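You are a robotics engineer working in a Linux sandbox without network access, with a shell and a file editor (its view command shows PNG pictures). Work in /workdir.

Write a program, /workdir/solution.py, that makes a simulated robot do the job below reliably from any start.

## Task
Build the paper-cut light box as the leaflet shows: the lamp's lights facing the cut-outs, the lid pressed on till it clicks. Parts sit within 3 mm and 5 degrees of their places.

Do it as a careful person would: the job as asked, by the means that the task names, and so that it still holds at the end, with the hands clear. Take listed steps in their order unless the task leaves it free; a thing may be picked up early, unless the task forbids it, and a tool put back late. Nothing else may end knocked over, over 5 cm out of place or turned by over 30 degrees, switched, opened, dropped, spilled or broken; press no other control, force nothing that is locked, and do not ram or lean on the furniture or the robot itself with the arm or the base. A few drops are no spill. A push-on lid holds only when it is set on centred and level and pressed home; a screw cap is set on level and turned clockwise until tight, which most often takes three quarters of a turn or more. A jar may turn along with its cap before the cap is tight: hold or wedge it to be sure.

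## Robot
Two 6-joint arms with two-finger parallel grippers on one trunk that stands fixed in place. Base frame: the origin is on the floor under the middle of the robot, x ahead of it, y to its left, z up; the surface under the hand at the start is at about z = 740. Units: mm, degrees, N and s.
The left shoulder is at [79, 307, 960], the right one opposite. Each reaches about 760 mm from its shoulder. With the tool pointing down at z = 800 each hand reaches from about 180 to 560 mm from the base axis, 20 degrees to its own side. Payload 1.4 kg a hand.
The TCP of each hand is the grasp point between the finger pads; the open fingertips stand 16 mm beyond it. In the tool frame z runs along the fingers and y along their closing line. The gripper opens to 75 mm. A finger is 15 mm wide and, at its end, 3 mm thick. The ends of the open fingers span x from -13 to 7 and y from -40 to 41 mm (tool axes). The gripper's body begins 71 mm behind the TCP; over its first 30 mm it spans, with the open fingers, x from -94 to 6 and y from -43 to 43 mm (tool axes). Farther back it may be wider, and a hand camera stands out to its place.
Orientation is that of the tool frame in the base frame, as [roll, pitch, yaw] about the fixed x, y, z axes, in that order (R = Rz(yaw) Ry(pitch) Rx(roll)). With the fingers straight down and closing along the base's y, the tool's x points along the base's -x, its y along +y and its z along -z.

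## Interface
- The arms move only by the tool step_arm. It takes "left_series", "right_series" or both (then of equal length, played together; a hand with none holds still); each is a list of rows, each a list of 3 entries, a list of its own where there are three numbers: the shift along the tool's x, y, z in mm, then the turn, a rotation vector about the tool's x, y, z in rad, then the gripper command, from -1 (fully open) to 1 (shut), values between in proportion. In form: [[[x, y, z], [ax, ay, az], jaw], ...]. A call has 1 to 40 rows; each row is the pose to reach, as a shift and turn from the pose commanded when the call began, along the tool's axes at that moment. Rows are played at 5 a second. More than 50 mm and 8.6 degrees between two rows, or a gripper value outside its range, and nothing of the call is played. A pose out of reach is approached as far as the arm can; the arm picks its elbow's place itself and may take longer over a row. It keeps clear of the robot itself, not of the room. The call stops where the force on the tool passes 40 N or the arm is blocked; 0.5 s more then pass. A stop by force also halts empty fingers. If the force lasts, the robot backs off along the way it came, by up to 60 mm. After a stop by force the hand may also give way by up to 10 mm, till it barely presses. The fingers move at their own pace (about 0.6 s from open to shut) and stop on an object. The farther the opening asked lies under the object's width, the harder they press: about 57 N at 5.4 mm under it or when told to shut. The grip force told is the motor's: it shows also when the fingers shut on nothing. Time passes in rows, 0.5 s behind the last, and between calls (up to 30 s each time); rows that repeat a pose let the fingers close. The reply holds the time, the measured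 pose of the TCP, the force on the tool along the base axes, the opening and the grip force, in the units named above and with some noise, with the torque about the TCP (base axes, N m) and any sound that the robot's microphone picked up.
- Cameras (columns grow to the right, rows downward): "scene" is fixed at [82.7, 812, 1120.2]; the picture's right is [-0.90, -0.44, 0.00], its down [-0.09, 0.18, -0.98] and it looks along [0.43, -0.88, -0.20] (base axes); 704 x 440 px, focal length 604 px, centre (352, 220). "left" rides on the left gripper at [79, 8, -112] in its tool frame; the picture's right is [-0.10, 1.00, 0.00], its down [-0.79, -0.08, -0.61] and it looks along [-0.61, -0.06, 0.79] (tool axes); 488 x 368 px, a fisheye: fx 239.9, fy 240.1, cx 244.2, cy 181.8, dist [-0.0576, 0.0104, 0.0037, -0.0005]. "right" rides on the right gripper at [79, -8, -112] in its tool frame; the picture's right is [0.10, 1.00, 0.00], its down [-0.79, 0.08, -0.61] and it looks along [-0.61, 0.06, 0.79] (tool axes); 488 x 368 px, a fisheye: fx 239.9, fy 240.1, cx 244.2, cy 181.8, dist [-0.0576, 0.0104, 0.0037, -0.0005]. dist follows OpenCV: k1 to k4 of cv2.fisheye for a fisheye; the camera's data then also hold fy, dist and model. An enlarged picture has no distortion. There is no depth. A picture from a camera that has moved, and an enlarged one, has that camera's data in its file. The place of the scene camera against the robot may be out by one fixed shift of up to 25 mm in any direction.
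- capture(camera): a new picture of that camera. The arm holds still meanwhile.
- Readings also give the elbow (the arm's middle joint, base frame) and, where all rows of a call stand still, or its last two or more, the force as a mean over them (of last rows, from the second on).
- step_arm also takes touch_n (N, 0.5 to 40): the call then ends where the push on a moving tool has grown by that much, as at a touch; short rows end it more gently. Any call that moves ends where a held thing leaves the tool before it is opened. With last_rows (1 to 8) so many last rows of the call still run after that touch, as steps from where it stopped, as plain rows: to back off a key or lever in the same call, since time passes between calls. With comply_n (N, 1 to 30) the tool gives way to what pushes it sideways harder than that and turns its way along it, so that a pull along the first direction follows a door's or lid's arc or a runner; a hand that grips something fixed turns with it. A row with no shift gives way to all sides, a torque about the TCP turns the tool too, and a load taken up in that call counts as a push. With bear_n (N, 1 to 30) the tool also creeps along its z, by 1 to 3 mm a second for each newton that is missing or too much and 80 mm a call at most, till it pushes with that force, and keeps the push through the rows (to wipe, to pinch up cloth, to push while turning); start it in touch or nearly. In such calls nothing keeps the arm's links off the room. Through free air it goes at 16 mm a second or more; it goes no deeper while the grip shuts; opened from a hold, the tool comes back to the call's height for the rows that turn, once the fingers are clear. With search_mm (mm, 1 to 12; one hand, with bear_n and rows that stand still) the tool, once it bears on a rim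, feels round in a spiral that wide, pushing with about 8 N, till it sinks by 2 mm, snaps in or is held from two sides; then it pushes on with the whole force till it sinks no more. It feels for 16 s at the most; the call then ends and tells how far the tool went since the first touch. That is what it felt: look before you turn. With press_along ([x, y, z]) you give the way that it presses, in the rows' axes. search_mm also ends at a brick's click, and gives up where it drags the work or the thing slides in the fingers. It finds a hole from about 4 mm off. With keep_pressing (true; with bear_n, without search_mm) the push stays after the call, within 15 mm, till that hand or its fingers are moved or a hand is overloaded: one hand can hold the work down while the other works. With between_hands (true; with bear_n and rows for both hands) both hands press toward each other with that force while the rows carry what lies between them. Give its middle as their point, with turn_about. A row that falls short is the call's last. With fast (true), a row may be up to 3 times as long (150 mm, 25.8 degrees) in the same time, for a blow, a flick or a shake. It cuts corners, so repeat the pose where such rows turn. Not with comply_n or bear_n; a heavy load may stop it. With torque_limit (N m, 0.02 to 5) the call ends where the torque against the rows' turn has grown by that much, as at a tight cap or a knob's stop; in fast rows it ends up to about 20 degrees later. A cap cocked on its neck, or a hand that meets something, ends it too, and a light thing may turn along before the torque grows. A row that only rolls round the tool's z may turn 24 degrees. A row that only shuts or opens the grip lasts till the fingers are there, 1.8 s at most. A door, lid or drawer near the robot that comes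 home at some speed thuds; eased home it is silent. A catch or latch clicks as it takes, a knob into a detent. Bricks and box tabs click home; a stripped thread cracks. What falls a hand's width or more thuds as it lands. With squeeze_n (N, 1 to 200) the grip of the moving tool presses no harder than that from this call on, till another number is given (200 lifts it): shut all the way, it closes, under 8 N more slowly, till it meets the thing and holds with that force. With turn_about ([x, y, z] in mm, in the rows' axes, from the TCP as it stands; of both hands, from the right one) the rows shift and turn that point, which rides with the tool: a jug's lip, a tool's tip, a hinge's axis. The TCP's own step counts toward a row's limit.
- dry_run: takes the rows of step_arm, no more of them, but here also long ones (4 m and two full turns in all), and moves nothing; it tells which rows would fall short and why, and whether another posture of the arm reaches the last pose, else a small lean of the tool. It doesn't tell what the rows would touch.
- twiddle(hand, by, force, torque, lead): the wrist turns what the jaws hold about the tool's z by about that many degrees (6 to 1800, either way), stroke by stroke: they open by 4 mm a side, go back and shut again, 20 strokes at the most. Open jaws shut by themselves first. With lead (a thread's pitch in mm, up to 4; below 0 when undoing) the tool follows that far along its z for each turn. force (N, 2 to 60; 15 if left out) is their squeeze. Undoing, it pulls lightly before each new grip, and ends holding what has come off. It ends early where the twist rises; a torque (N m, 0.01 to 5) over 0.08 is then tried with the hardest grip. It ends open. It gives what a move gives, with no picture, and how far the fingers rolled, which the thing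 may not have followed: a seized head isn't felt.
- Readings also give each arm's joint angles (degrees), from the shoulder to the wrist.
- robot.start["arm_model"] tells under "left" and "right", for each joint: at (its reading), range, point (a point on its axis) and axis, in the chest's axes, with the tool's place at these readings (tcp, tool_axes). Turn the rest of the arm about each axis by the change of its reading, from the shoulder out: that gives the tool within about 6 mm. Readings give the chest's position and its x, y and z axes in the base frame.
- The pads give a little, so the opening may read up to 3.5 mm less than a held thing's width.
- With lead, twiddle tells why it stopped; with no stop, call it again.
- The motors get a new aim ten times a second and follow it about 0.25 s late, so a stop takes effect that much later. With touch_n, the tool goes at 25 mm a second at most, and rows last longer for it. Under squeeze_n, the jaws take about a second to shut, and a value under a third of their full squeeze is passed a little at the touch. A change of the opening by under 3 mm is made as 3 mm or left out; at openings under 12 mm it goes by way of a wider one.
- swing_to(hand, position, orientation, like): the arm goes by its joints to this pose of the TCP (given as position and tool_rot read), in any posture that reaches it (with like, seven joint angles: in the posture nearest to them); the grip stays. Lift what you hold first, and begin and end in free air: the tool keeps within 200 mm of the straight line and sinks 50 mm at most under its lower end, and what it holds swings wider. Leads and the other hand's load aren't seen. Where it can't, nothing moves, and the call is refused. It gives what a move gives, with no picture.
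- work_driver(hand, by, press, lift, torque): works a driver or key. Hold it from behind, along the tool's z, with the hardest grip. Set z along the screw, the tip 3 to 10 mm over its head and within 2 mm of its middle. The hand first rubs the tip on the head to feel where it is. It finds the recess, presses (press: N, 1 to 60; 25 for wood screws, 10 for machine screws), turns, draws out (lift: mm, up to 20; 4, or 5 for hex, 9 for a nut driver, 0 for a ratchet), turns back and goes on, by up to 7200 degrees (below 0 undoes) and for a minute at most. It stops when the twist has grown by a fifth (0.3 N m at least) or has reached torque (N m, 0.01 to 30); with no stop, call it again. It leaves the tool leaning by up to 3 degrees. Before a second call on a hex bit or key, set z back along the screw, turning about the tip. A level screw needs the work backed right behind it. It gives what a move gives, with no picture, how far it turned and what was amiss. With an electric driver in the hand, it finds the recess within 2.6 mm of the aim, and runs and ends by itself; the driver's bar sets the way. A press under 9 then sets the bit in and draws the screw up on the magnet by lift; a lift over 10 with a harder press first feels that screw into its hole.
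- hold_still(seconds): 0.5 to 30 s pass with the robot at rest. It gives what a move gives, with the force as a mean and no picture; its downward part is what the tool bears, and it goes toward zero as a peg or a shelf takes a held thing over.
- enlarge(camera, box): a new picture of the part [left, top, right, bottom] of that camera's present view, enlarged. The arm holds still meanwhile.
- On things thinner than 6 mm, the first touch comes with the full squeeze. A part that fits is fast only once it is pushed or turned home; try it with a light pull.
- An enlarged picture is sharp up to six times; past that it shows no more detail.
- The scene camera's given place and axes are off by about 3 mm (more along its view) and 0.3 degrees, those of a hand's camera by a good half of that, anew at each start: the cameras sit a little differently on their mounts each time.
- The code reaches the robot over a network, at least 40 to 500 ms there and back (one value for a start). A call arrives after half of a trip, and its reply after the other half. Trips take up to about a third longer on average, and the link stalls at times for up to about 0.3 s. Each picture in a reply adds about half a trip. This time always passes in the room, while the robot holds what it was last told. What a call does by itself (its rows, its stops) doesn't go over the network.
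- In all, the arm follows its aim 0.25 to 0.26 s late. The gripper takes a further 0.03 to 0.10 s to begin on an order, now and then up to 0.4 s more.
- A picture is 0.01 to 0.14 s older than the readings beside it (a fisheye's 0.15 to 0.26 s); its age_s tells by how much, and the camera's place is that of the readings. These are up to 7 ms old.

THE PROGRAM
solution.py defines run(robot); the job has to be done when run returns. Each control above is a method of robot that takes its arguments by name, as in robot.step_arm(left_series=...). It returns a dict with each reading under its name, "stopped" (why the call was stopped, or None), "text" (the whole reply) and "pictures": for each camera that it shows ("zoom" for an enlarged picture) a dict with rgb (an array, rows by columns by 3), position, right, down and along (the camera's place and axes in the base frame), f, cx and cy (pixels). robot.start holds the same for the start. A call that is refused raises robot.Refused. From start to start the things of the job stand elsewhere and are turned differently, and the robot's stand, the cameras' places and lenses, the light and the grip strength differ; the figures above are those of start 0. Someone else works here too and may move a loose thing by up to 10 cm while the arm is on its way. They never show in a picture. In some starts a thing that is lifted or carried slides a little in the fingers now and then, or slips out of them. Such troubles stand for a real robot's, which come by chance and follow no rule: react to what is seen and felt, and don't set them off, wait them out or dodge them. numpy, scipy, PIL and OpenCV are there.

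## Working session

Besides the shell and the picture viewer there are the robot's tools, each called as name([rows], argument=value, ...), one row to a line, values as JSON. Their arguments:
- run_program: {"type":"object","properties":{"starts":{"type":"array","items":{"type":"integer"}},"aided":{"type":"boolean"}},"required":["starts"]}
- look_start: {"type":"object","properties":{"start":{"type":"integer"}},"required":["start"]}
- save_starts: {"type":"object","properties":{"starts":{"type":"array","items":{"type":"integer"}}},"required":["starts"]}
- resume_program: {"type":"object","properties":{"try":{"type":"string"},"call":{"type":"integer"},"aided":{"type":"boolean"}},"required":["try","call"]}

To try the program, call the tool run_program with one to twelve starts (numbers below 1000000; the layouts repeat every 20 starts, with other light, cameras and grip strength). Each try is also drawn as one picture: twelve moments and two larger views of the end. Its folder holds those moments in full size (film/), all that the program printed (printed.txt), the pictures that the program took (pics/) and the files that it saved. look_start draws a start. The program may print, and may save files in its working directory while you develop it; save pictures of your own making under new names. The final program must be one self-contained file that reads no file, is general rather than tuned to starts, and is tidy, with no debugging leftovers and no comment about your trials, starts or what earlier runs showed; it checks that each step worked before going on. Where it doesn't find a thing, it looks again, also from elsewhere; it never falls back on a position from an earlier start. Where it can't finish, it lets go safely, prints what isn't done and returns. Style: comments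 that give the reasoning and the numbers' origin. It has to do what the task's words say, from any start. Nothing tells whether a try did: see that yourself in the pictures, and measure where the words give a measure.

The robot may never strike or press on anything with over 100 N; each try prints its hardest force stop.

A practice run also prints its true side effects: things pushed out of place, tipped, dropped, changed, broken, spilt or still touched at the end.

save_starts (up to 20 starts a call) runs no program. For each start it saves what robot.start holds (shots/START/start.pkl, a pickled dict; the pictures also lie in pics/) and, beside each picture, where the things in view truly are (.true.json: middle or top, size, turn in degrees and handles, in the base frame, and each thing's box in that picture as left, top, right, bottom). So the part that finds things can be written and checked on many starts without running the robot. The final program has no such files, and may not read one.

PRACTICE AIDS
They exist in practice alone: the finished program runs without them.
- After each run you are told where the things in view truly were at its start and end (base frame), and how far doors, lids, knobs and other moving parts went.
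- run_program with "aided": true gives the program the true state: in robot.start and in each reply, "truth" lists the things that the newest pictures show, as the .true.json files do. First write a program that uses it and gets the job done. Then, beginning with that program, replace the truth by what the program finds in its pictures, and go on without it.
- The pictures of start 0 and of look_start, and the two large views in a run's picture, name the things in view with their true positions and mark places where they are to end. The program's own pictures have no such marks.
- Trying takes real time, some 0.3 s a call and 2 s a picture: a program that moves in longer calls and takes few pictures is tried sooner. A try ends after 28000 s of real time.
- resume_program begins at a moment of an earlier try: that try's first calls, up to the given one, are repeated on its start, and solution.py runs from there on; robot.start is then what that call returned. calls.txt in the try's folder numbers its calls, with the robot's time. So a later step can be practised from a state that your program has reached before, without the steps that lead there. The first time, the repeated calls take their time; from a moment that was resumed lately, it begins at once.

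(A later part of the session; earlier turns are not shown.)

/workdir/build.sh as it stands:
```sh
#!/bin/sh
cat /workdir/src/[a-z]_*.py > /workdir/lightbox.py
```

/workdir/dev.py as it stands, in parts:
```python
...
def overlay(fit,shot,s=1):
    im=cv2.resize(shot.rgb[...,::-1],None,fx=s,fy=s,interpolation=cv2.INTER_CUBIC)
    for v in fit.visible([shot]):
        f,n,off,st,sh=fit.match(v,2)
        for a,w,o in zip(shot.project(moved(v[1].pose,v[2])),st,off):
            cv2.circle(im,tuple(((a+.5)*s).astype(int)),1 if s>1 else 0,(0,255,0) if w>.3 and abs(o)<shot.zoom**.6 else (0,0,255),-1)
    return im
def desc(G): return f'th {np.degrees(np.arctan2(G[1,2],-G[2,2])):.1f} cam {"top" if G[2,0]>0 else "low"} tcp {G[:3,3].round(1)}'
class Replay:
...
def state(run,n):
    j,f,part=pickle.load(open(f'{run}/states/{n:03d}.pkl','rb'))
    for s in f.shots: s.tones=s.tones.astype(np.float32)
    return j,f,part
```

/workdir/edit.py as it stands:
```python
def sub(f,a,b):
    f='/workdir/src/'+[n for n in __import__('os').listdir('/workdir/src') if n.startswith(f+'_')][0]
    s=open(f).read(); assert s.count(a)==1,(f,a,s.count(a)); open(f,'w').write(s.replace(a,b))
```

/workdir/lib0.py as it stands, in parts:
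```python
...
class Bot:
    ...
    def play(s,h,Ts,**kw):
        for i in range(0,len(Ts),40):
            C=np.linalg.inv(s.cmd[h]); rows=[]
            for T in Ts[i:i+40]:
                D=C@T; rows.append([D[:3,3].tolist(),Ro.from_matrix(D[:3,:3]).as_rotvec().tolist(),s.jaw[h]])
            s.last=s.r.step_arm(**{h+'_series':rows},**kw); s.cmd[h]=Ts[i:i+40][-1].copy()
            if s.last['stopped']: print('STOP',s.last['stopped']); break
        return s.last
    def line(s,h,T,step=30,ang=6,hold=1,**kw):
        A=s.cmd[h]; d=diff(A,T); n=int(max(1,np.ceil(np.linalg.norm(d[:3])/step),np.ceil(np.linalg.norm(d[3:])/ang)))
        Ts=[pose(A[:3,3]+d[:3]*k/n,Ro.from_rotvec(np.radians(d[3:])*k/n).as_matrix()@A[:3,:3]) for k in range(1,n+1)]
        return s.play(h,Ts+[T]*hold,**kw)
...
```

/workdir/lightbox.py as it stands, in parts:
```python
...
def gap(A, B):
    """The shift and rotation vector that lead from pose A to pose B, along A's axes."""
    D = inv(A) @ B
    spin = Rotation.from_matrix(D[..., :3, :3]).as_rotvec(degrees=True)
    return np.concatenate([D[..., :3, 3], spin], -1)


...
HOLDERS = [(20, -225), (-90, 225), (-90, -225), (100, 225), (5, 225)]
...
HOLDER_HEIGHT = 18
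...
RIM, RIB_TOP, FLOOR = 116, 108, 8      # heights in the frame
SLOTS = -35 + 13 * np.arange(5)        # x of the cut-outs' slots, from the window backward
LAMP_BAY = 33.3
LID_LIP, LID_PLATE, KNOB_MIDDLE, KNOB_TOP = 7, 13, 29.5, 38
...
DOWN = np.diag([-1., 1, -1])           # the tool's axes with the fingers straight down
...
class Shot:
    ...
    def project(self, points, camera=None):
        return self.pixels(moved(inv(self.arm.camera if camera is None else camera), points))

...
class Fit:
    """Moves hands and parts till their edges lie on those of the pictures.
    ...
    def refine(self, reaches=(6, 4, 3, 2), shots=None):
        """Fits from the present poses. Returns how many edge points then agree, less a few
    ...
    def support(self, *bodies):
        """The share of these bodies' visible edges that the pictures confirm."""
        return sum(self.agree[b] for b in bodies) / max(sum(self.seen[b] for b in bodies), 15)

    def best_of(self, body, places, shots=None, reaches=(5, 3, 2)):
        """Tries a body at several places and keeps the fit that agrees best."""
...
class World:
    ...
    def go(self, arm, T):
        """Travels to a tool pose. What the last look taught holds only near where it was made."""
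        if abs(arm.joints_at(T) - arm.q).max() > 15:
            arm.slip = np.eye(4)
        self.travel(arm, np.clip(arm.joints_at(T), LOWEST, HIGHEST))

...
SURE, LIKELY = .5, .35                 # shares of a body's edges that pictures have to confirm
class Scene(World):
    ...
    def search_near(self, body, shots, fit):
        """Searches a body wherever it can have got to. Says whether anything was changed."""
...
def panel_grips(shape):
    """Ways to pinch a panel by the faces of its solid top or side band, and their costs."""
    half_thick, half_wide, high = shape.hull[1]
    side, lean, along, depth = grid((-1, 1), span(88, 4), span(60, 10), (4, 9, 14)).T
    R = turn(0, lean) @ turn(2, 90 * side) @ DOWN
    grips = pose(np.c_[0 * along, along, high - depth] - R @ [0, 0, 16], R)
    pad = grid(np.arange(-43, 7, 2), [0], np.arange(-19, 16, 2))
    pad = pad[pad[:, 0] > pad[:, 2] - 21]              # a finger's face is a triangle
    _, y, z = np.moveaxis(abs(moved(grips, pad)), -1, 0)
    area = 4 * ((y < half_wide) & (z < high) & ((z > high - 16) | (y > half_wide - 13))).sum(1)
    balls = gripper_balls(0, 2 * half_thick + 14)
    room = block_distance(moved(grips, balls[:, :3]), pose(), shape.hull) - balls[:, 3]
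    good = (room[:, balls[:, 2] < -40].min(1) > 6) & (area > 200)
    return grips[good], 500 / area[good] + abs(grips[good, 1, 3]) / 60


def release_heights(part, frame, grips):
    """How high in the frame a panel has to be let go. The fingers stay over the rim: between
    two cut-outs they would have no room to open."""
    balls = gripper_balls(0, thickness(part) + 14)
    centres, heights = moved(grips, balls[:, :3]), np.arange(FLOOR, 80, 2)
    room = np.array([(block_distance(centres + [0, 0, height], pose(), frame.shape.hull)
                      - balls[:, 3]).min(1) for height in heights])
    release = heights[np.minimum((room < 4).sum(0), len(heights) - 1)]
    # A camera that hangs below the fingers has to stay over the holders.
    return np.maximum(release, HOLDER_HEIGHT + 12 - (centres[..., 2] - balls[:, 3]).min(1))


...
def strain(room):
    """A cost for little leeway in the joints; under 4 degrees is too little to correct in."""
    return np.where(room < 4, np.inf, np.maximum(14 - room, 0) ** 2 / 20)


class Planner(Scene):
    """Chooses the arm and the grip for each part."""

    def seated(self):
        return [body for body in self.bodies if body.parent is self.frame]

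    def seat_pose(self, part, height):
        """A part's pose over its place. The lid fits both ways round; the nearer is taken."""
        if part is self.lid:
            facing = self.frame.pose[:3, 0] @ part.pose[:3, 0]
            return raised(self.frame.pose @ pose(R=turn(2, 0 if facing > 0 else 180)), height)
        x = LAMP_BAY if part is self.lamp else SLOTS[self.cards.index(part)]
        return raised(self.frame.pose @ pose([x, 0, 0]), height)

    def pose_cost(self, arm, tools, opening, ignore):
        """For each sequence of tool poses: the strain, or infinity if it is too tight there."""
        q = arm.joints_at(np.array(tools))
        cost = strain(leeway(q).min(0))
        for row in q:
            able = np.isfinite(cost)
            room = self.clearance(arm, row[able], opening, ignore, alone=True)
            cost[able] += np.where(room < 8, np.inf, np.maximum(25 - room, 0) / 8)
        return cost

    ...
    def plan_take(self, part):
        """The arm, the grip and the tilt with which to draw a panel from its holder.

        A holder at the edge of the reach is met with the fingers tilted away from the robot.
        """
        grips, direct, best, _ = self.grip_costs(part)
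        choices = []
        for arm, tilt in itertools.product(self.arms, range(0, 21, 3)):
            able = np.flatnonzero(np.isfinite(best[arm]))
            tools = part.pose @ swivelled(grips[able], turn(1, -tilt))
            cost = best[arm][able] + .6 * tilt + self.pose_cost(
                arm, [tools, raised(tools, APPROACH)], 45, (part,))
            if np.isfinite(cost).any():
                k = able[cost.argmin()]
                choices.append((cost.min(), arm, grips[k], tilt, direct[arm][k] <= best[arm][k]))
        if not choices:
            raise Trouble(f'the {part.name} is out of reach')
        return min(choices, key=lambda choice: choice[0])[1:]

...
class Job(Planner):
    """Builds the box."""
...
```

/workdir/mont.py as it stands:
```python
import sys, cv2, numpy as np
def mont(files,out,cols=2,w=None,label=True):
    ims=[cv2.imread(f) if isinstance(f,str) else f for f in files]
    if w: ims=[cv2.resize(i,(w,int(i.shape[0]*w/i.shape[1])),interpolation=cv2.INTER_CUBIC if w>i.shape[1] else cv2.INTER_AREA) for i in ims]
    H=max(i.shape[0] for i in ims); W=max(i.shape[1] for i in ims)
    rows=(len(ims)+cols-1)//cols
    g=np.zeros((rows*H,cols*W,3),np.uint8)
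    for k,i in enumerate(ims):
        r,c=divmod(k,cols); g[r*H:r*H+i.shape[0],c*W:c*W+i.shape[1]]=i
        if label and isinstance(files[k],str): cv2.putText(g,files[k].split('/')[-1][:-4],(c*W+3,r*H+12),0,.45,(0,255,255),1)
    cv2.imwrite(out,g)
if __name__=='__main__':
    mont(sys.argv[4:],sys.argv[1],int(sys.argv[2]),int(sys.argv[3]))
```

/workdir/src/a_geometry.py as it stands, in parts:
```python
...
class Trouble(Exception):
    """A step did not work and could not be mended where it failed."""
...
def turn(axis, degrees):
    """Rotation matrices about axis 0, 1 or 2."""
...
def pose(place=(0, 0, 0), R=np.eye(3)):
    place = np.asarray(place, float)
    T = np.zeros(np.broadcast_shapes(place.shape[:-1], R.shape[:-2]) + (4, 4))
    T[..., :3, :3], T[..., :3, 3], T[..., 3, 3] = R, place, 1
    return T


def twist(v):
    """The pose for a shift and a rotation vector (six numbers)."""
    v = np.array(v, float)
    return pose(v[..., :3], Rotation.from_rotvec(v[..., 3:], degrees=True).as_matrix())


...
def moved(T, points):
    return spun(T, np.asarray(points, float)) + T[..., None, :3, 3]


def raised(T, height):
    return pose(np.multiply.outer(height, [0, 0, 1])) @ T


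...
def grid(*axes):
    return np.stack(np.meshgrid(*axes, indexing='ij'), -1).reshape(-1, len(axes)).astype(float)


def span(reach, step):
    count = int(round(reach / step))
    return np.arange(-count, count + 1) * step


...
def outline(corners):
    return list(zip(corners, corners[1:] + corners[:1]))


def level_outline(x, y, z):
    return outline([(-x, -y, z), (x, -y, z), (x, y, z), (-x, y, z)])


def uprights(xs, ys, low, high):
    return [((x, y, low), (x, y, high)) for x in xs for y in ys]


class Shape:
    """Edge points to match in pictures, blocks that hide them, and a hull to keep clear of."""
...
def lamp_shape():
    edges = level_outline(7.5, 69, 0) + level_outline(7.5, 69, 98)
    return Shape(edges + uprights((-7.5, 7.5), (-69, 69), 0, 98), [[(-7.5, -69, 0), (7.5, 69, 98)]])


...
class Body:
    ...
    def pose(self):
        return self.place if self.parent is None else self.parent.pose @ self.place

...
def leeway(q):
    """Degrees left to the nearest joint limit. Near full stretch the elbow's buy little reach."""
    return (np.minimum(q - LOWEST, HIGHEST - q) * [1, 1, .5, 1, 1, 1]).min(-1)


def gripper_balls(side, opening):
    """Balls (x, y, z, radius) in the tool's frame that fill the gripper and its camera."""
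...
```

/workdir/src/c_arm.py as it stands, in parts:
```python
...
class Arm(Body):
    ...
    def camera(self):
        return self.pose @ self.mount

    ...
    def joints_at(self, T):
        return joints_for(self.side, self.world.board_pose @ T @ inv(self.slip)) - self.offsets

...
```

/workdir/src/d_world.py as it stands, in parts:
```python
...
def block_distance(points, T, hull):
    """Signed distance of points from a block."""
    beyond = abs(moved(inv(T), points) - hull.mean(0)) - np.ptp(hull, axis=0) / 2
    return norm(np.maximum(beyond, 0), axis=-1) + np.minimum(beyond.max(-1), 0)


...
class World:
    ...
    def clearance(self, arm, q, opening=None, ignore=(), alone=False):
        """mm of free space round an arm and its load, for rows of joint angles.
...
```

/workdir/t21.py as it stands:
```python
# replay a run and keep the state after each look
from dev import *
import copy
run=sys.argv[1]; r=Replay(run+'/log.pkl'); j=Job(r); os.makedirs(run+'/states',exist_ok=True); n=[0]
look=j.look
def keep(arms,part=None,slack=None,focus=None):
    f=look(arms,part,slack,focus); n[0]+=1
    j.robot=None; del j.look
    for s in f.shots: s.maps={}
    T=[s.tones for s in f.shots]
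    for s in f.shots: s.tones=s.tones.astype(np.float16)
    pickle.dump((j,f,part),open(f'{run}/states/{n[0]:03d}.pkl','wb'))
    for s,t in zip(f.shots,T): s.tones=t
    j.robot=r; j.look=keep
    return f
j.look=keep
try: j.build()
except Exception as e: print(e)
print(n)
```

```bash
cd /workdir; grep -h "^==" runs/016_start12/printed.txt runs/016_start29/printed.txt; grep -A22 "== lamp" runs/016_start12/printed.txt | cut -c1-200;  grep -A22 "== lamp" runs/016_start29/printed.txt | cut -c1-200
```

```text
== snowman t=37 c8 right th 52.0 cam low tcp [ 0.   7.4 95.9] (0, np.True_)
== fir tree t=122 c47 left th -60.0 cam low tcp [-0.  -6.1 94. ] (0, np.True_)
== village t=206 c89 left th -68.0 cam low tcp [ -0.  -15.2  97. ] (0, np.True_)
== mountain t=275 c128 left th -68.0 cam low tcp [-0.  -5.2 97. ] (0, np.True_)
== night sky t=343 c165 left th -60.0 cam low tcp [-0.   3.9 94. ] (0, np.True_)
== lamp t=403 c202 right th 40.0 cam top tcp [ -0.  -40.3 101.3] (0, np.True_)
== lid t=578 c318 right 0.0
== snowman t=39 c8 right th 68.0 cam low tcp [ 0.   5.2 97. ] (0, np.True_)
== fir tree t=155 c53 right th 56.0 cam low tcp [ 0.  -3.3 94.9] (0, np.True_)
== village t=231 c91 right th 60.0 cam low tcp [ 0.  -3.9 94. ] (0, np.True_)
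== mountain t=312 c132 left th -60.0 cam low tcp [-0.  -6.1 94. ] (0, np.True_)
== night sky t=399 c173 left th -56.0 cam low tcp [-0.  -6.7 94.9] (0, np.True_)
== lamp t=482 c219 right th 68.0 cam low tcp [ 0.  -4.8 95. ] (0, np.True_)
== lid t=592 c282 left 5.0
== lamp t=403 c202 right th 40.0 cam top tcp [ -0.  -40.3 101.3] (0, np.True_)
   [43 c205] r brd 0.85 frm 0.75 [60.5 -0.6  0.1] anc [229] part 0.58/78 at [ 115.  -225.3   -0.     0.     0.8   -0. ] th 39.3 cam top tcp [  6.2 -36.1 140.1] n [-0.8  0.5] w 51.0
    settle 0.6->0.6 in 0 
   [44 c207] r brd 0.80 frm 0.85 [60.5 -0.5  0.1] anc [246] part 0.60/122 at [ 114.9 -225.6   -0.     0.     0.9   -0. ] th 40.1 cam top tcp [  0.4 -39.9 115. ] n [-0.2 -0.1] w 51.0
    settle 0.5->0.5 in 0 
   [45 c209] r brd 0.88 frm 0.82 [60.5 -0.5  0.1] anc [253] part 0.63/126 at [ 115.  -225.6    0.     0.     1.    -0.1] th 40.1 cam top tcp [ -0.2 -38.7  98.8] n [-0.2 -0.3] w 51.0
    settle 1.5->0.4 in 3 
  grip right 0 -> 14.3 c213
   [46 c223] lr brd 0.79 frm 0.81 [60.3 -1.5  0.1] anc [699, 982] part 0.76/402 seat [ -0.6  -1.4 126.8  -1.5   0.2  -0. ] th 41.6 cam top tcp [ -0.8 -42.1 103.3] n [ 0.6 -0.5] w 14.3
    settle 4.0->1.3 in 8 [[0.0, -0.5, -0.5, -0.0, -1.2, -0.0], [0.5, 1.3, 0.9, 0.8, 1.3, 0.7]]
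   [47 c235] lr brd 0.78 frm 0.80 [60.3 -1.8  0.1] anc [660, 971] part 0.78/404 seat [ -1.2   0.7 120.6  -0.1   1.4   0.1] th 41.6 cam top tcp [ -0.9 -42.2 103.1] n [ 0.5 -0.5] w 14.3
    settle 1.5->1.7 in 8 [[0.0, -0.6, -0.5, -0.2, -1.2, -0.0], [0.5, 1.4, 0.9, 0.9, 1.3, 0.7]]
   [48 c247] lr brd 0.79 frm 0.80 [60.4 -1.8  0.1] anc [659, 977] part 0.76/402 seat [ -0.4  -0.  122.6  -0.3   1.1  -0. ] th 41.7 cam top tcp [ -0.8 -42.3 103. ] n [ 0.5 -0.6] w 14.3
    settle 1.5->1.3 in 8 [[0.0, -0.4, -0.5, -0.2, -1.1, 0.0], [0.5, 1.5, 0.9, 0.9, 1.3, 0.6]]
   [49 c259] lr brd 0.79 frm 0.80 [60.4 -1.8  0.1] anc [660, 981] part 0.77/401 seat [ -0.2   0.  122.5  -0.3   1.    0. ] th 41.7 cam top tcp [ -0.8 -42.3 103.1] n [ 0.5 -0.6] w 14.3
    settle 1.7->1.3 in 8 [[0.0, -0.4, -0.5, -0.2, -1.3, 0.0], [0.5, 1.5, 0.9, 0.6, 1.3, 0.6]]
   [50 c271] lr brd 0.79 frm 0.80 [60.3 -1.7  0.1] anc [659, 976] part 0.77/403 seat [ -1.    1.1 121.1  -0.    1.2   0.2] th 41.6 cam top tcp [ -0.8 -42.2 103.1] n [ 0.5 -0.6] w 14.3
    settle 1.7->2.6 in 8 [[-0.0, -0.4, -0.5, -0.2, -1.3, 0.0], [0.5, 1.6, 0.9, 0.6, 1.3, 0.7]]
   [51 c283] lr brd 0.79 frm 0.80 [60.3 -1.7  0.1] anc [654, 999] part 0.78/402 seat [  0.6   0.8 121.4  -0.1   0.9   0.2] th 41.6 cam top tcp [ -0.8 -42.3 103.1] n [ 0.5 -0.6] w 14.3
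    settle 2.6->1.4 in 8 [[-0.0, -0.4, -0.5, -0.2, -1.3, 0.0], [0.5, 1.6, 0.9, 0.7, 1.3, 0.7]]
   [52 c295] lr brd 0.73 frm 0.77 [60.4 -1.8  0.1] anc [658, 909] part 0.77/405 seat [ -1.7   0.3 121.5  -0.3   1.5  -0.1] th 41.7 cam top tcp [ -0.7 -42.5 102.5] n [ 0.5 -0.7] w 14.3
  dip [ -4.8  -0.2 110.1  -0.6   3.1  -0.1] c296
    settle 1.6->1.0 in 2 
== lamp t=482 c219 right th 68.0 cam low tcp [ 0.  -4.8 95. ] (0, np.True_)
   [45 c223] r brd 0.76 frm 0.88 [60.4 -0.1  0.1] anc [175] part 0.87/35 at [ 115.  -225.     0.     0.     0.2    0. ] th 67.6 cam low tcp [ -1.4  -5.3 135.3] n [0.4 0.7] w 51.1
    settle 3.9->0.6 in 2 
   [46 c227] r brd 0.78 frm 0.88 [60.5 -0.   0.1] anc [201] part 0.94/73 at [ 114.8 -224.9    0.     0.     0.1    0.4] th 66.6 cam low tcp [  0.4  -6.8 109.3] n [-0.6 -0.1] w 51.1
    settle 2.4->1.1 in 3 [[0.0, -0.2, -0.2, 0.3, -0.2, -0.1], [0.6, 1.3, 0.7, 0.6, 1.1, 0.9]]
   [47 c232] r brd 0.78 frm 0.87 [60.6  0.   0.1] anc [214] part 0.93/94 at [ 114.8 -224.2    0.    -0.    -0.1    0.5] th 67.9 cam low tcp [-0.9 -3.7 91.5] n [ 0.  -0.3] w 51.1
    settle 1.4->0.6 in 2 
  grip right 0 -> 14.3 c235
   [48 c246] lr brd 0.90 frm 0.79 [60.8 -1.5  0.3] anc [703, 272] part 0.80/431 seat [ -1.2  -5.  133.4  -1.    0.5  -1.1] th 67.9 cam low tcp [-0.9 -2.4 95.1] n [-0.4 -0.6] w 13.9
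    settle 4.3->1.0 in 4 
   [49 c255] lr brd 0.92 frm 0.79 [60.3 -2.   0.3] anc [581, 332] part 0.86/431 seat [ -0.9   1.3 120.5   0.4  -1.    0.6] th 67.9 cam low tcp [-1.  -2.3 95.4] n [-0.4 -0.6] w 13.9
    settle 1.5->0.5 in 2 
   [50 c261] lr brd 0.93 frm 0.79 [60.2 -2.1  0.3] anc [588, 335] part 0.87/432 seat [ -0.4   0.3 119.8   0.2  -0.8   0.2] th 67.9 cam low tcp [-1.1 -2.3 95.4] n [-0.3 -0.6] w 13.9
  dip [ -2.1  -0.2 112.2  -0.2   0.1   0.2] c262
    settle 0.6->0.6 in 0 
   [51 c267] lr brd 0.92 frm 0.77 [60.1 -2.3  0.3] anc [572, 326] part 0.88/417 seat [  1.3   0.7 112.    0.2  -0.6  -0.1] th 67.9 cam low tcp [-1.2 -2.3 95.5] n [-0.2 -0.6] w 13.9
  dip [  0.5  -0.7 103.3  -0.2   0.2  -0.1] c270
   [52 c273] lr brd 0.90 frm 0.74 [60.  -2.6  0.3] anc [212, 229] part 0.84/142 seat [ 1.4  1.  76.3  0.2 -0.2  0. ] th 68.0 cam low tcp [-1.2 -2.5 95.5] n [-0.2 -0.5] w 13.9
   [53 c276] lr brd 0.89 frm 0.78 [59.9 -2.7  0.5] anc [217, 45] part 0.87/69 seat [ 0.5  1.1 38.3  0.3 -0.1  0.2] th 68.7 cam low tcp [-1.2 -2.3 96.5] n [-0.1 -0.4] w 13.9
  grip right 28.0 -> 28.2 c277
   [54 c282] lr brd 0.88 frm 0.80 [60.2 -2.1  0.3] anc [782, 397] part 0.92/158 seat [ 0.7  1.2  8.5  0.2 -0.1  0.1]
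== lid t=592 c282 left 5.0
   [55 c285] l brd 0.82 frm 0.80 [60.  -2.1  0.4] anc [406] part 0.76/149 at [-80.1  -0.5   0.   -0.    0.   -0.1] th 3.2 cam top tcp [ 1.1  5.7 68.9] n [49.2  3.3] w 59.8
```

```bash
cd /workdir; cat > t26.py <<'E'
from dev import *
j=Job(Replay('runs/008_start0/log.pkl')); j.bodies=[j.board,j.frame,j.lamp,*j.cards,j.lid]; j.lid.place=pose([-100,0,0])
for bx,by in ((520,-75),(520,25),(520,75),(520,125),(470,-75),(470,75)):
    j.board_pose=pose([bx,by,748])
    for arm in j.arms:
      for lean in (32,):
        for side in (-1,1):
            R=turn(0,-arm.side*lean)@turn(2,90*side)@DOWN
            if R[2,0]<0: continue
            T=pose([-90,270*arm.side,15]-R@[0,0,8],R)
            q=arm.joints_at(np.array([raised(T,35),T,pose([410-bx,0,0])@T]))
            print(bx,by,arm.name,side,R[:,2].round(1),leeway(q).round(),q[1].round(),q[2].round(),j.clearance(arm,q[:1],50,alone=True).round())
E
python t26.py; python - <<'E'
import cv2,numpy as np,glob
print(sorted(glob.glob('/workdir/runs/016_start29/pics/*zoom*png'))[-14:])
E
```

```text
520 -75 left 1 [ 0.  -0.5 -0.8] [32. 32. 19.] [ -4.  44. 107.  31.  58.  86.] [ -5.  30. 137.  16.  58.  84.] [18.]
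520 -75 right -1 [ 0.   0.5 -0.8] [31. 33. 29.] [-25.  53.  89.  52.  61.  61.] [-34.  40. 118.  41.  64.  52.] [18.]
520 25 left 1 [ 0.  -0.5 -0.8] [36. 37. 24.] [-19.  49.  97.  45.  60.  68.] [-26.  36. 126.  33.  61.  61.] [18.]
520 25 right -1 [ 0.   0.5 -0.8] [36. 36. 21.] [-11.  46. 103.  37.  59.  77.] [-16.  33. 133.  25.  59.  71.] [18.]
520 75 left 1 [ 0.  -0.5 -0.8] [31. 33. 29.] [-25.  53.  89.  52.  61.  61.] [-34.  40. 118.  41.  64.  52.] [18.]
520 75 right -1 [ 0.   0.5 -0.8] [32. 32. 19.] [ -4.  44. 107.  31.  58.  86.] [ -5.  30. 137.  16.  58.  84.] [18.]
520 125 left 1 [ 0.  -0.5 -0.8] [22. 27. 34.] [-31.  59.  79.  61.  63.  54.] [-41.  45. 108.  49.  66.  44.] [18.]
520 125 right -1 [ 0.   0.5 -0.8] [23. 23. 18.] [  4.  44. 109.  25.  58.  95.] [  6.  29. 139.   8.  58.  97.] [18.]
470 -75 left 1 [ 0.  -0.5 -0.8] [27. 27. 19.] [ -4.  38. 122.  24.  58.  85.] [ -5.  30. 137.  16.  58.  84.] [18.]
470 -75 right -1 [ 0.   0.5 -0.8] [36. 36. 29.] [-29.  47. 104.  46.  62.  57.] [-34.  40. 118.  41.  64.  52.] [18.]
470 75 left 1 [ 0.  -0.5 -0.8] [36. 36. 29.] [-29.  47. 104.  46.  62.  57.] [-34.  40. 118.  41.  64.  52.] [18.]
470 75 right -1 [ 0.   0.5 -0.8] [27. 27. 19.] [ -4.  38. 122.  24.  58.  85.] [ -5.  30. 137.  16.  58.  84.] [18.]
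['/workdir/runs/016_start29/pics/294_zoom.png', '/workdir/runs/016_start29/pics/295_zoom.png', '/workdir/runs/016_start29/pics/301_zoom.png', '/workdir/runs/016_start29/pics/302_zoom.png', '/workdir/runs/016_start29/pics/307_zoom.png', '/workdir/runs/016_start29/pics/308_zoom.png', '/workdir/runs/016_start29/pics/323_zoom.png', '/workdir/runs/016_start29/pics/324_zoom.png', '/workdir/runs/016_start29/pics/343_zoom.png', '/workdir/runs/016_start29/pics/344_zoom.png', '/workdir/runs/016_start29/pics/353_zoom.png', '/workdir/runs/016_start29/pics/354_zoom.png', '/workdir/runs/016_start29/pics/368_zoom.png', '/workdir/runs/016_start29/pics/369_zoom.png']
```

```bash
cd /workdir; ls -d runs/*/states 2>/dev/null; cp lightbox.py /tmp/lb16.py; ./build.sh; diff lightbox.py /tmp/lb16.py && echo same; (time timeout 550 python t21.py runs/016_start29) 2>&1 | tail -5 & (time timeout 550 python t21.py runs/016_start0) 2>&1 | tail -5; wait
```

```text
runs/013_start0/states
runs/013_start12/states
same
[61]

real	2m58.013s
user	2m54.249s
sys	0m1.245s
[83]

real	4m54.650s
user	4m50.962s
sys	0m1.501s
```

```bash
cd /workdir; cat > t27.py <<'E'
from dev import *
ims=[]
for run,n in (('runs/016_start29',48),('runs/016_start29',50),('runs/016_start0',69),('runs/016_start0',70)):
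    j,f,part=state(run,n)
    s=[s for s in f.shots if s.dist is None and s.arm is not part.parent][0]
    eye=moved(inv(part.pose),[s.arm.camera[:3,3]])[0]; print(eye)
    k=5; ys=np.arange(80,-80,-1/k); zs=np.arange(105,-7,-1/k)
    Z,Y=np.meshgrid(zs,ys,indexing='ij')
    P=np.stack([np.full(Z.shape,7.5*np.sign(eye[0])),Y,Z],-1).reshape(-1,3)
    px=s.project(moved(part.pose,P)).reshape(*Z.shape,2).astype(np.float32)
    im=cv2.remap(np.ascontiguousarray(s.rgb[...,::-1]),px,None,cv2.INTER_CUBIC)
    for y in range(-70,71,10): cv2.line(im,(int((80-y)*k),0),(int((80-y)*k),12),(0,255,255))
    for z in range(0,101,10): cv2.line(im,(0,int((105-z)*k)),(12,int((105-z)*k)),(0,255,255))
    cv2.rectangle(im,(11*k,7*k),(149*k,105*k),(0,255,0))
    ims.append(im); cv2.imwrite(f'/tmp/lamp{len(ims)}.png',im)
mont(ims,'/tmp/a.png',2)
E
python t27.py
```

```text
[-217.16  118.24  130.28]
[-212.24  120.48  146.11]
[-229.41  162.63  163.18]
[-238.28  157.03  174.88]
```

View /tmp/a.png

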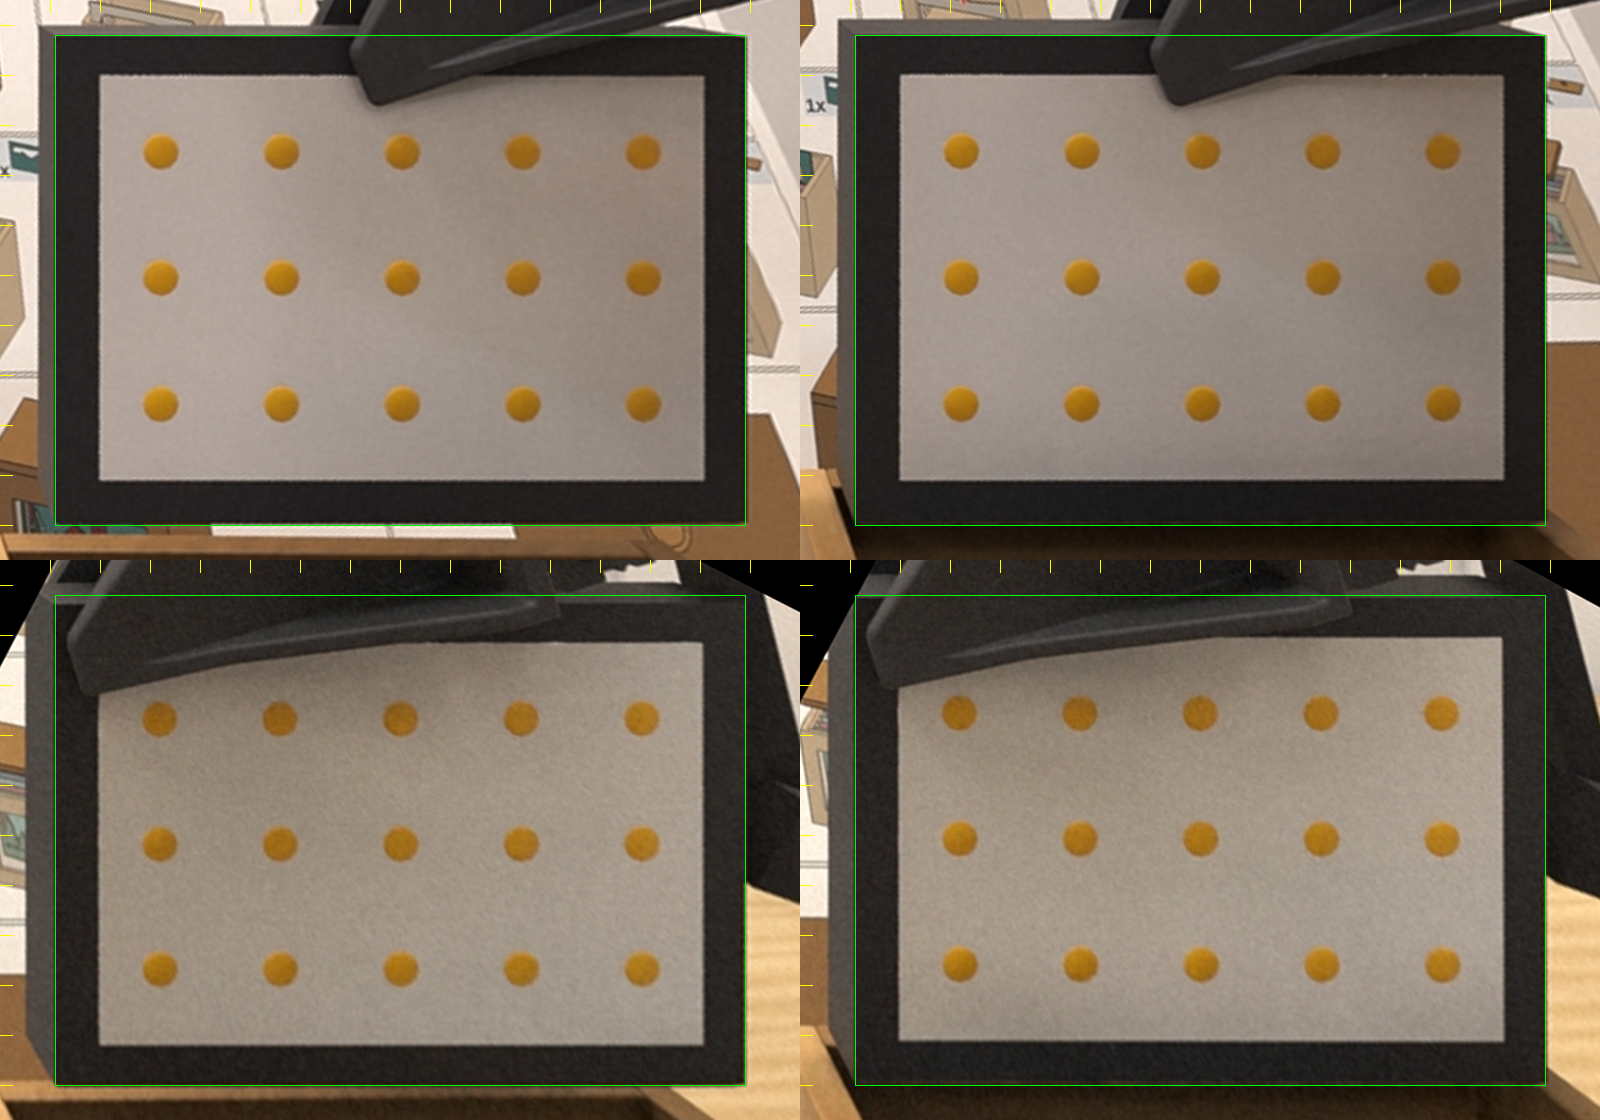

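```bash
cd /workdir; cp -r src src_old3; cat edit.py; python - <<'E'
from edit import sub
import re
sub('a','''    """Edge points to match in pictures, blocks that hide them, and a hull to keep clear of."""

    def __init__(self, edges, blocks, step=4):
        points, ways = [], []''','''    """Edge points to match in pictures, blocks that hide them, a hull to keep clear of, and the
    thickness that lies between the fingers."""

    def __init__(self, edges, blocks, thickness=None, step=4):
        points, ways = [], []''')
sub('a','''        self.blocks = np.array(blocks, float)
''','''        self.blocks, self.thickness = np.array(blocks, float), thickness
''')
sub('a','return Shape(edges, blocks, step=6)','return Shape(edges, blocks, 22.8, step=6)          # it is taken by a pair of holder blocks')
sub('a','[(-1, -69.5, 7), (1, 69.5, 100)]])','[(-1, -69.5, 7), (1, 69.5, 100)]], 2)')
sub('a','''def lamp_shape():
    edges = level_outline(7.5, 69, 0) + level_outline(7.5, 69, 98)
    return Shape(edges + uprights((-7.5, 7.5), (-69, 69), 0, 98), [[(-7.5, -69, 0), (7.5, 69, 98)]])
''','''def lamp_shape():
    """A black box; its front bears a white sheet with fifteen round lights."""
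    edges = level_outline(7.5, 69, 0) + level_outline(7.5, 69, 98)
    edges += uprights((-7.5, 7.5), (-69, 69), 0, 98)
    edges += outline([(-7.9, -60.5, 8.5), (-7.9, 60.5, 8.5), (-7.9, 60.5, 89.5), (-7.9, -60.5, 89.5)])
    for y, z in grid(span(48.2, 24.1), 49 + span(25.2, 25.2)):
        edges += outline(list([-7.9, y, z] + turn(0, np.arange(0, 360, 60)) @ [0, 0, 4]))
    return Shape(edges, [[(-7.5, -69, 0), (7.5, 69, 98)]], 15)
''')
sub('a','[(-12, -12, LID_PLATE), (12, 12, KNOB_TOP)]])','[(-12, -12, LID_PLATE), (12, 12, KNOB_TOP)]], 24)')
E
cat > src/f_plan.py <<'E'


# ------------------------------------------------------------------------------ choosing grips
# A grip is the tool's pose in the frame of the part. Costs are in points: one is worth 8 mm
# more of a slide into the slot.

APPROACH, LIFT, HOVER = 35, 30, RIM + 18


def panel_grips(shape):
    """Ways to pinch a panel by the faces of its solid top or side band, and their costs.

    All are square to the faces: a holder leaves a panel only 2.5 degrees of play.
    """
    _, half_wide, high = shape.hull[1]
    side, lean, along, depth = grid((-1, 1), span(88, 4), span(60, 10), (4, 9, 14)).T
    R = turn(0, lean) @ turn(2, 90 * side) @ DOWN
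    grips = pose(np.c_[0 * along, along, high - depth] - R @ [0, 0, 16], R)
    pad = grid(np.arange(-43, 7, 2), [0], np.arange(-19, 16, 2))
    pad = pad[pad[:, 0] > pad[:, 2] - 21]              # a finger's face is a triangle
    _, y, z = np.moveaxis(abs(moved(grips, pad)), -1, 0)
    area = 4 * ((y < half_wide) & (z < high) & ((z > high - 16) | (y > half_wide - 13))).sum(1)
    balls = gripper_balls(0, shape.thickness + 14)
    room = block_distance(moved(grips, balls[:, :3]), pose(), shape.hull) - balls[:, 3]
    good = (room[:, balls[:, 2] < -40].min(1) > 6) & (area > 200)
    return grips[good], 500 / area[good] + abs(grips[good, 1, 3]) / 60


def board_grip(side):
    """The grip on the outer blocks of the front holder on an arm's side. Leaning out by 32
    degrees, the gripper passes both the cut-out that stands there and the mat by 10 mm."""
    R = turn(0, -32 * side) @ turn(2, 90 * side) @ DOWN
    return pose([HOLDERS[1][0], side * (HOLDERS[1][1] + 45), 15] - R @ [0, 0, 8], R)


def release_heights(part, frame, grips):
    """How high in the frame a panel has to be let go. The fingers stay over the rim: between
    two cut-outs they would have no room to open."""
    balls = gripper_balls(0, part.shape.thickness + 14)
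    centres, heights = moved(grips, balls[:, :3]), np.arange(FLOOR, 80, 2)
    room = np.array([(block_distance(centres + [0, 0, height], pose(), frame.shape.hull)
                      - balls[:, 3]).min(1) for height in heights])
    release = heights[np.minimum((room < 4).sum(0), len(heights) - 1)]
    # A camera that hangs below the fingers has to stay over the holders.
    return np.maximum(release, HOLDER_HEIGHT + 12 - (centres[..., 2] - balls[:, 3]).min(1))


def strain(room):
    """A cost for little leeway in the joints; under 4 degrees is too little to correct in."""
    return np.where(room < 4, np.inf, np.maximum(18 - room, 0) ** 2 / 20)


class Planner(Scene):
    """Chooses the arm and the grip for each part."""

    def seated(self):
        return [body for body in self.bodies if body.parent is self.frame]

    def seat_pose(self, part, height):
        """A part's pose over its place. The lid fits both ways round; the nearer is taken."""
        if part is self.lid:
            facing = self.frame.pose[:3, 0] @ part.pose[:3, 0]
            return raised(self.frame.pose @ pose(R=turn(2, 0 if facing > 0 else 180)), height)
        x = LAMP_BAY if part is self.lamp else SLOTS[self.cards.index(part)]
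        return raised(self.frame.pose @ pose([x, 0, 0]), height)

    def pose_cost(self, arm, tools, opening, ignore):
        """For each sequence of tool poses: the strain, or infinity if it is too tight there."""
        q = arm.joints_at(np.array(tools))
        cost = strain(leeway(q).min(0))
        for row in q:
            able = np.isfinite(cost)
            room = self.clearance(arm, row[able], opening, ignore, alone=True)
            cost[able] += np.where(room < 8, np.inf, np.maximum(25 - room, 0) / 8)
        return cost

    def plan(self, part):
        """The arm and the grip that serve best both for taking a part and for seating it."""
        if part is self.lid:           # the fingers close level and lean only as the reach needs
            heading, lean = grid(np.arange(0, 360, 10), span(50, 5)).T
            R = turn(2, heading) @ turn(1, lean) @ DOWN
            grips = pose([0, 0, KNOB_MIDDLE] - R @ [-2.5, 0, 6], R)
            holding, release = abs(lean) / 8, np.full(len(grips), RIM - 15)
        else:
            grips, holding = panel_grips(part.shape)
            release = release_heights(part, self.frame, grips)
        taking = [part.pose @ raised(grips, height) for height in (0, APPROACH)]
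        seating = [self.seat_pose(part, height) @ grips for height in (HOVER, release)]
        thickness, box = part.shape.thickness, (part, self.frame, *self.seated())
        costs = np.array([holding + release / 8
                          + self.pose_cost(arm, taking, thickness + 38, (part,))
                          + self.pose_cost(arm, seating, thickness + 16, box) for arm in self.arms])
        if np.isinf(costs.min()):
            raise Trouble(f'the {part.name} is out of reach')
        side, best = np.unravel_index(costs.argmin(), costs.shape)
        return self.arms[side], grips[best]
E
cat > t28.py <<'E'
from dev import *
for run,ns in (('runs/016_start0',(48,49,50,51,53,69,70)),('runs/016_start29',(46,48,50,51,52,54))):
  for n in ns:
    j,f,part=state(run,n); part.shape=lamp_shape()
    arms=list({s.arm:0 for s in f.shots}); shots=[s for s in f.shots if s.dist is not None]
    def show(t,f):
        h=part.parent if part.parent in arms else arms[0]; G=inv(part.pose)@h.pose
        print(n,t,f'{f.support(part):.2f}/{f.seen[part]:.0f}',gap(j.seat_pose(part,0),part.pose).round(1),desc(G),np.degrees(G[0,[0,2]]).round(1))
    g=Fit(j,f.shots,f.slack); g.refine(()); show('old',g)
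    g.refine((4,3,2,2)); show('   ',g)
    if g.support(part)<SURE:
        j.search_near(part,shots,g); g=Fit(j,f.shots,f.slack); g.refine((4,3,2,2)); show('srch',g)
E
./build.sh; python t28.py
```

```text
def sub(f,a,b):
    f='/workdir/src/'+[n for n in __import__('os').listdir('/workdir/src') if n.startswith(f+'_')][0]
    s=open(f).read(); assert s.count(a)==1,(f,a,s.count(a)); open(f,'w').write(s.replace(a,b))
48 old 0.51/646 [  5.6   1.  131.6   0.5  -1.6  -1.2] th 61.9 cam low tcp [-5.4 49.3 86.9] [ 1.3 -1.5]
48     0.53/644 [  5.9   1.1 132.1   0.7  -1.2  -1.1] th 61.8 cam low tcp [-5.3 49.6 85.9] [ 1.3 -1.5]
49 old 0.43/605 [ -2.4  -4.8 123.3  -0.4  -1.9   1.5] th 62.7 cam low tcp [-3.4 49.  86.2] [ 0.7 -0.9]
49     0.44/605 [ -2.4  -4.8 123.5  -0.2  -1.9   1.5] th 62.5 cam low tcp [-3.4 49.  85.8] [ 0.7 -0.9]
49 srch 0.60/619 [ -2.6   2.  123.5  -0.3  -1.4   1.4] th 62.8 cam low tcp [-3.5 42.2 85.5] [ 0.8 -0.9]
50 old 0.38/580 [  0.8   4.1 129.9  -0.6  -1.8   0. ] th 63.8 cam low tcp [-1.5 43.1 77.4] [-1.1 -1.2]
50     0.39/580 [  0.7   4.  129.8  -0.9  -1.8  -0.2] th 64.0 cam low tcp [-1.6 43.2 77.6] [-1.  -1.2]
50 srch 0.52/615 [  0.5   3.3 122.   -0.9  -0.9  -1. ] th 64.1 cam low tcp [-2.3 45.  84.9] [-0.4 -1.5]
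51 old 0.38/586 [  3.2   7.4 128.2  -1.    0.8  -0.1] th 65.1 cam low tcp [-1.9 45.7 75.3] [-0.4 -1.1]
51     0.40/585 [  3.2   7.3 128.1  -0.9   0.8  -0.2] th 64.9 cam low tcp [-2.3 45.8 75.5] [-0.1 -1.2]
51 srch 0.54/629 [  2.9   6.5 120.1  -1.1   1.3  -0.5] th 65.4 cam low tcp [-1.6 45.5 82.8] [-0.5 -1.1]
53 old 0.44/599 [  7.4  -2.6 129.8  -0.7   1.8  -0.4] th 67.4 cam low tcp [ 0.3 45.7 77. ] [-0.4  0.2]
53     0.46/599 [  7.3  -2.9 129.8  -0.9   1.8  -0.6] th 67.6 cam low tcp [ 0.3 45.6 77. ] [-0.4  0.2]
53 srch 0.57/638 [  7.1  -2.9 121.5  -0.8   1.9  -0.7] th 67.4 cam low tcp [ 0.2 45.7 85.4] [-0.3  0.3]
69 old 0.72/573 [ -5.   -1.6 134.    0.6  -1.5   0.3] th 72.3 cam low tcp [-0.1 49.8 88.3] [0.  0.3]
69     0.75/573 [ -4.9  -1.4 133.6   0.6  -1.7   0.3] th 72.4 cam low tcp [-0.1 49.8 88.4] [0.  0.3]
70 old 0.76/556 [ -0.2   0.9 119.8   0.1  -0.5  -0.1] th 72.3 cam low tcp [ 0.  49.7 89. ] [-0.1  0.3]
70     0.77/555 [ -0.2   0.9 119.9   0.1  -0.3  -0.2] th 72.3 cam low tcp [ 0.  49.7 88.9] [-0.1  0.3]
46 old 0.94/73 [  20.5 -225.     0.     0.     0.1    0.3] th 66.6 cam low tcp [  0.4  -6.8 109.3] [-0.6 -0.1]
46     0.95/73 [  20.4 -224.8    0.     0.     0.1    0.4] th 66.6 cam low tcp [  0.5  -6.7 109.3] [-0.6 -0. ]
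48 old 0.72/773 [ -1.2  -5.  133.4  -1.    0.5  -1.1] th 67.9 cam low tcp [-0.9 -2.4 95.1] [-0.4 -0.6]
48     0.75/773 [ -1.3  -5.  133.8  -1.1   0.6  -1.1] th 68.0 cam low tcp [-0.9 -2.4 94.5] [-0.4 -0.6]
50 old 0.75/770 [ -0.4   0.3 119.8   0.2  -0.8   0.2] th 67.9 cam low tcp [-1.1 -2.3 95.4] [-0.3 -0.6]
50     0.77/769 [ -0.4   0.2 120.    0.1  -0.7   0.2] th 68.0 cam low tcp [-1.1 -2.4 95.2] [-0.3 -0.6]
51 old 0.76/752 [  1.3   0.7 112.    0.2  -0.6  -0.1] th 67.9 cam low tcp [-1.2 -2.3 95.5] [-0.2 -0.6]
51     0.78/752 [  1.3   0.6 112.2   0.1  -0.5  -0.1] th 68.0 cam low tcp [-1.2 -2.4 95.2] [-0.2 -0.6]
52 old 0.69/239 [ 1.4  1.  76.3  0.2 -0.2  0. ] th 68.0 cam low tcp [-1.2 -2.5 95.5] [-0.2 -0.5]
52     0.69/240 [ 1.4  1.1 76.4  0.  -0.2 -0. ] th 68.1 cam low tcp [-1.3 -2.9 95.5] [-0.1 -0.5]
54 old 0.92/158 [ 0.7  1.2  8.5  0.2 -0.1  0.1] th -31.3 cam low tcp [-79.4  95.9 249.3] [-37.7  42.8]
54     0.92/158 [ 0.9  1.4  8.5  0.2 -0.3  0.2] th -31.3 cam low tcp [-79.   95.8 249.4] [-37.8  42.7]
```

```bash
cd /workdir; cat > t29.py <<'E'
from dev import *
rng=np.random.default_rng(0); ims=[]
for run,ns in (('runs/016_start0',(48,50)),):
  for n in ns:
    j,f,part=state(run,n); part.shape=lamp_shape(); h=part.parent
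    def show(t,f):
        G=inv(part.pose)@h.pose
        print(n,t,f'{f.support(part):.2f}/{f.seen[part]:.0f}',gap(j.seat_pose(part,0),part.pose).round(1),desc(G),np.degrees(G[0,[0,2]]).round(1))
    W=[s for s in f.shots if s.arm is not h]
    g=Fit(j,W,{h:[20,20,20,5,5,5]}); about=part.pose@pose([0,0,50])
    g.best_of(h,about@twist(rng.normal(size=(25,6))*[4,4,4,1,1,1])@inv(about)@h.place,reaches=(8,6,4,3,2,2)); show('watcher only',g)
    ims+= [overlay(g,W[1],2)]
    C=[s for s in f.shots if s.arm is h]
    ims+= [overlay(g,C[0],2)]
mont(ims,'/tmp/a.png',2)
E
python t29.py
```

```text
48 watcher only 0.74/526 [ 10.3   0.4 129.7   0.8  -0.2   1.5] th 61.9 cam low tcp [-5.4 49.3 86.9] [ 1.3 -1.5]
50 watcher only 0.52/473 [  5.2   2.3 125.7   0.    1.8   0.5] th 63.8 cam low tcp [-1.5 43.1 77.4] [-1.1 -1.2]
```

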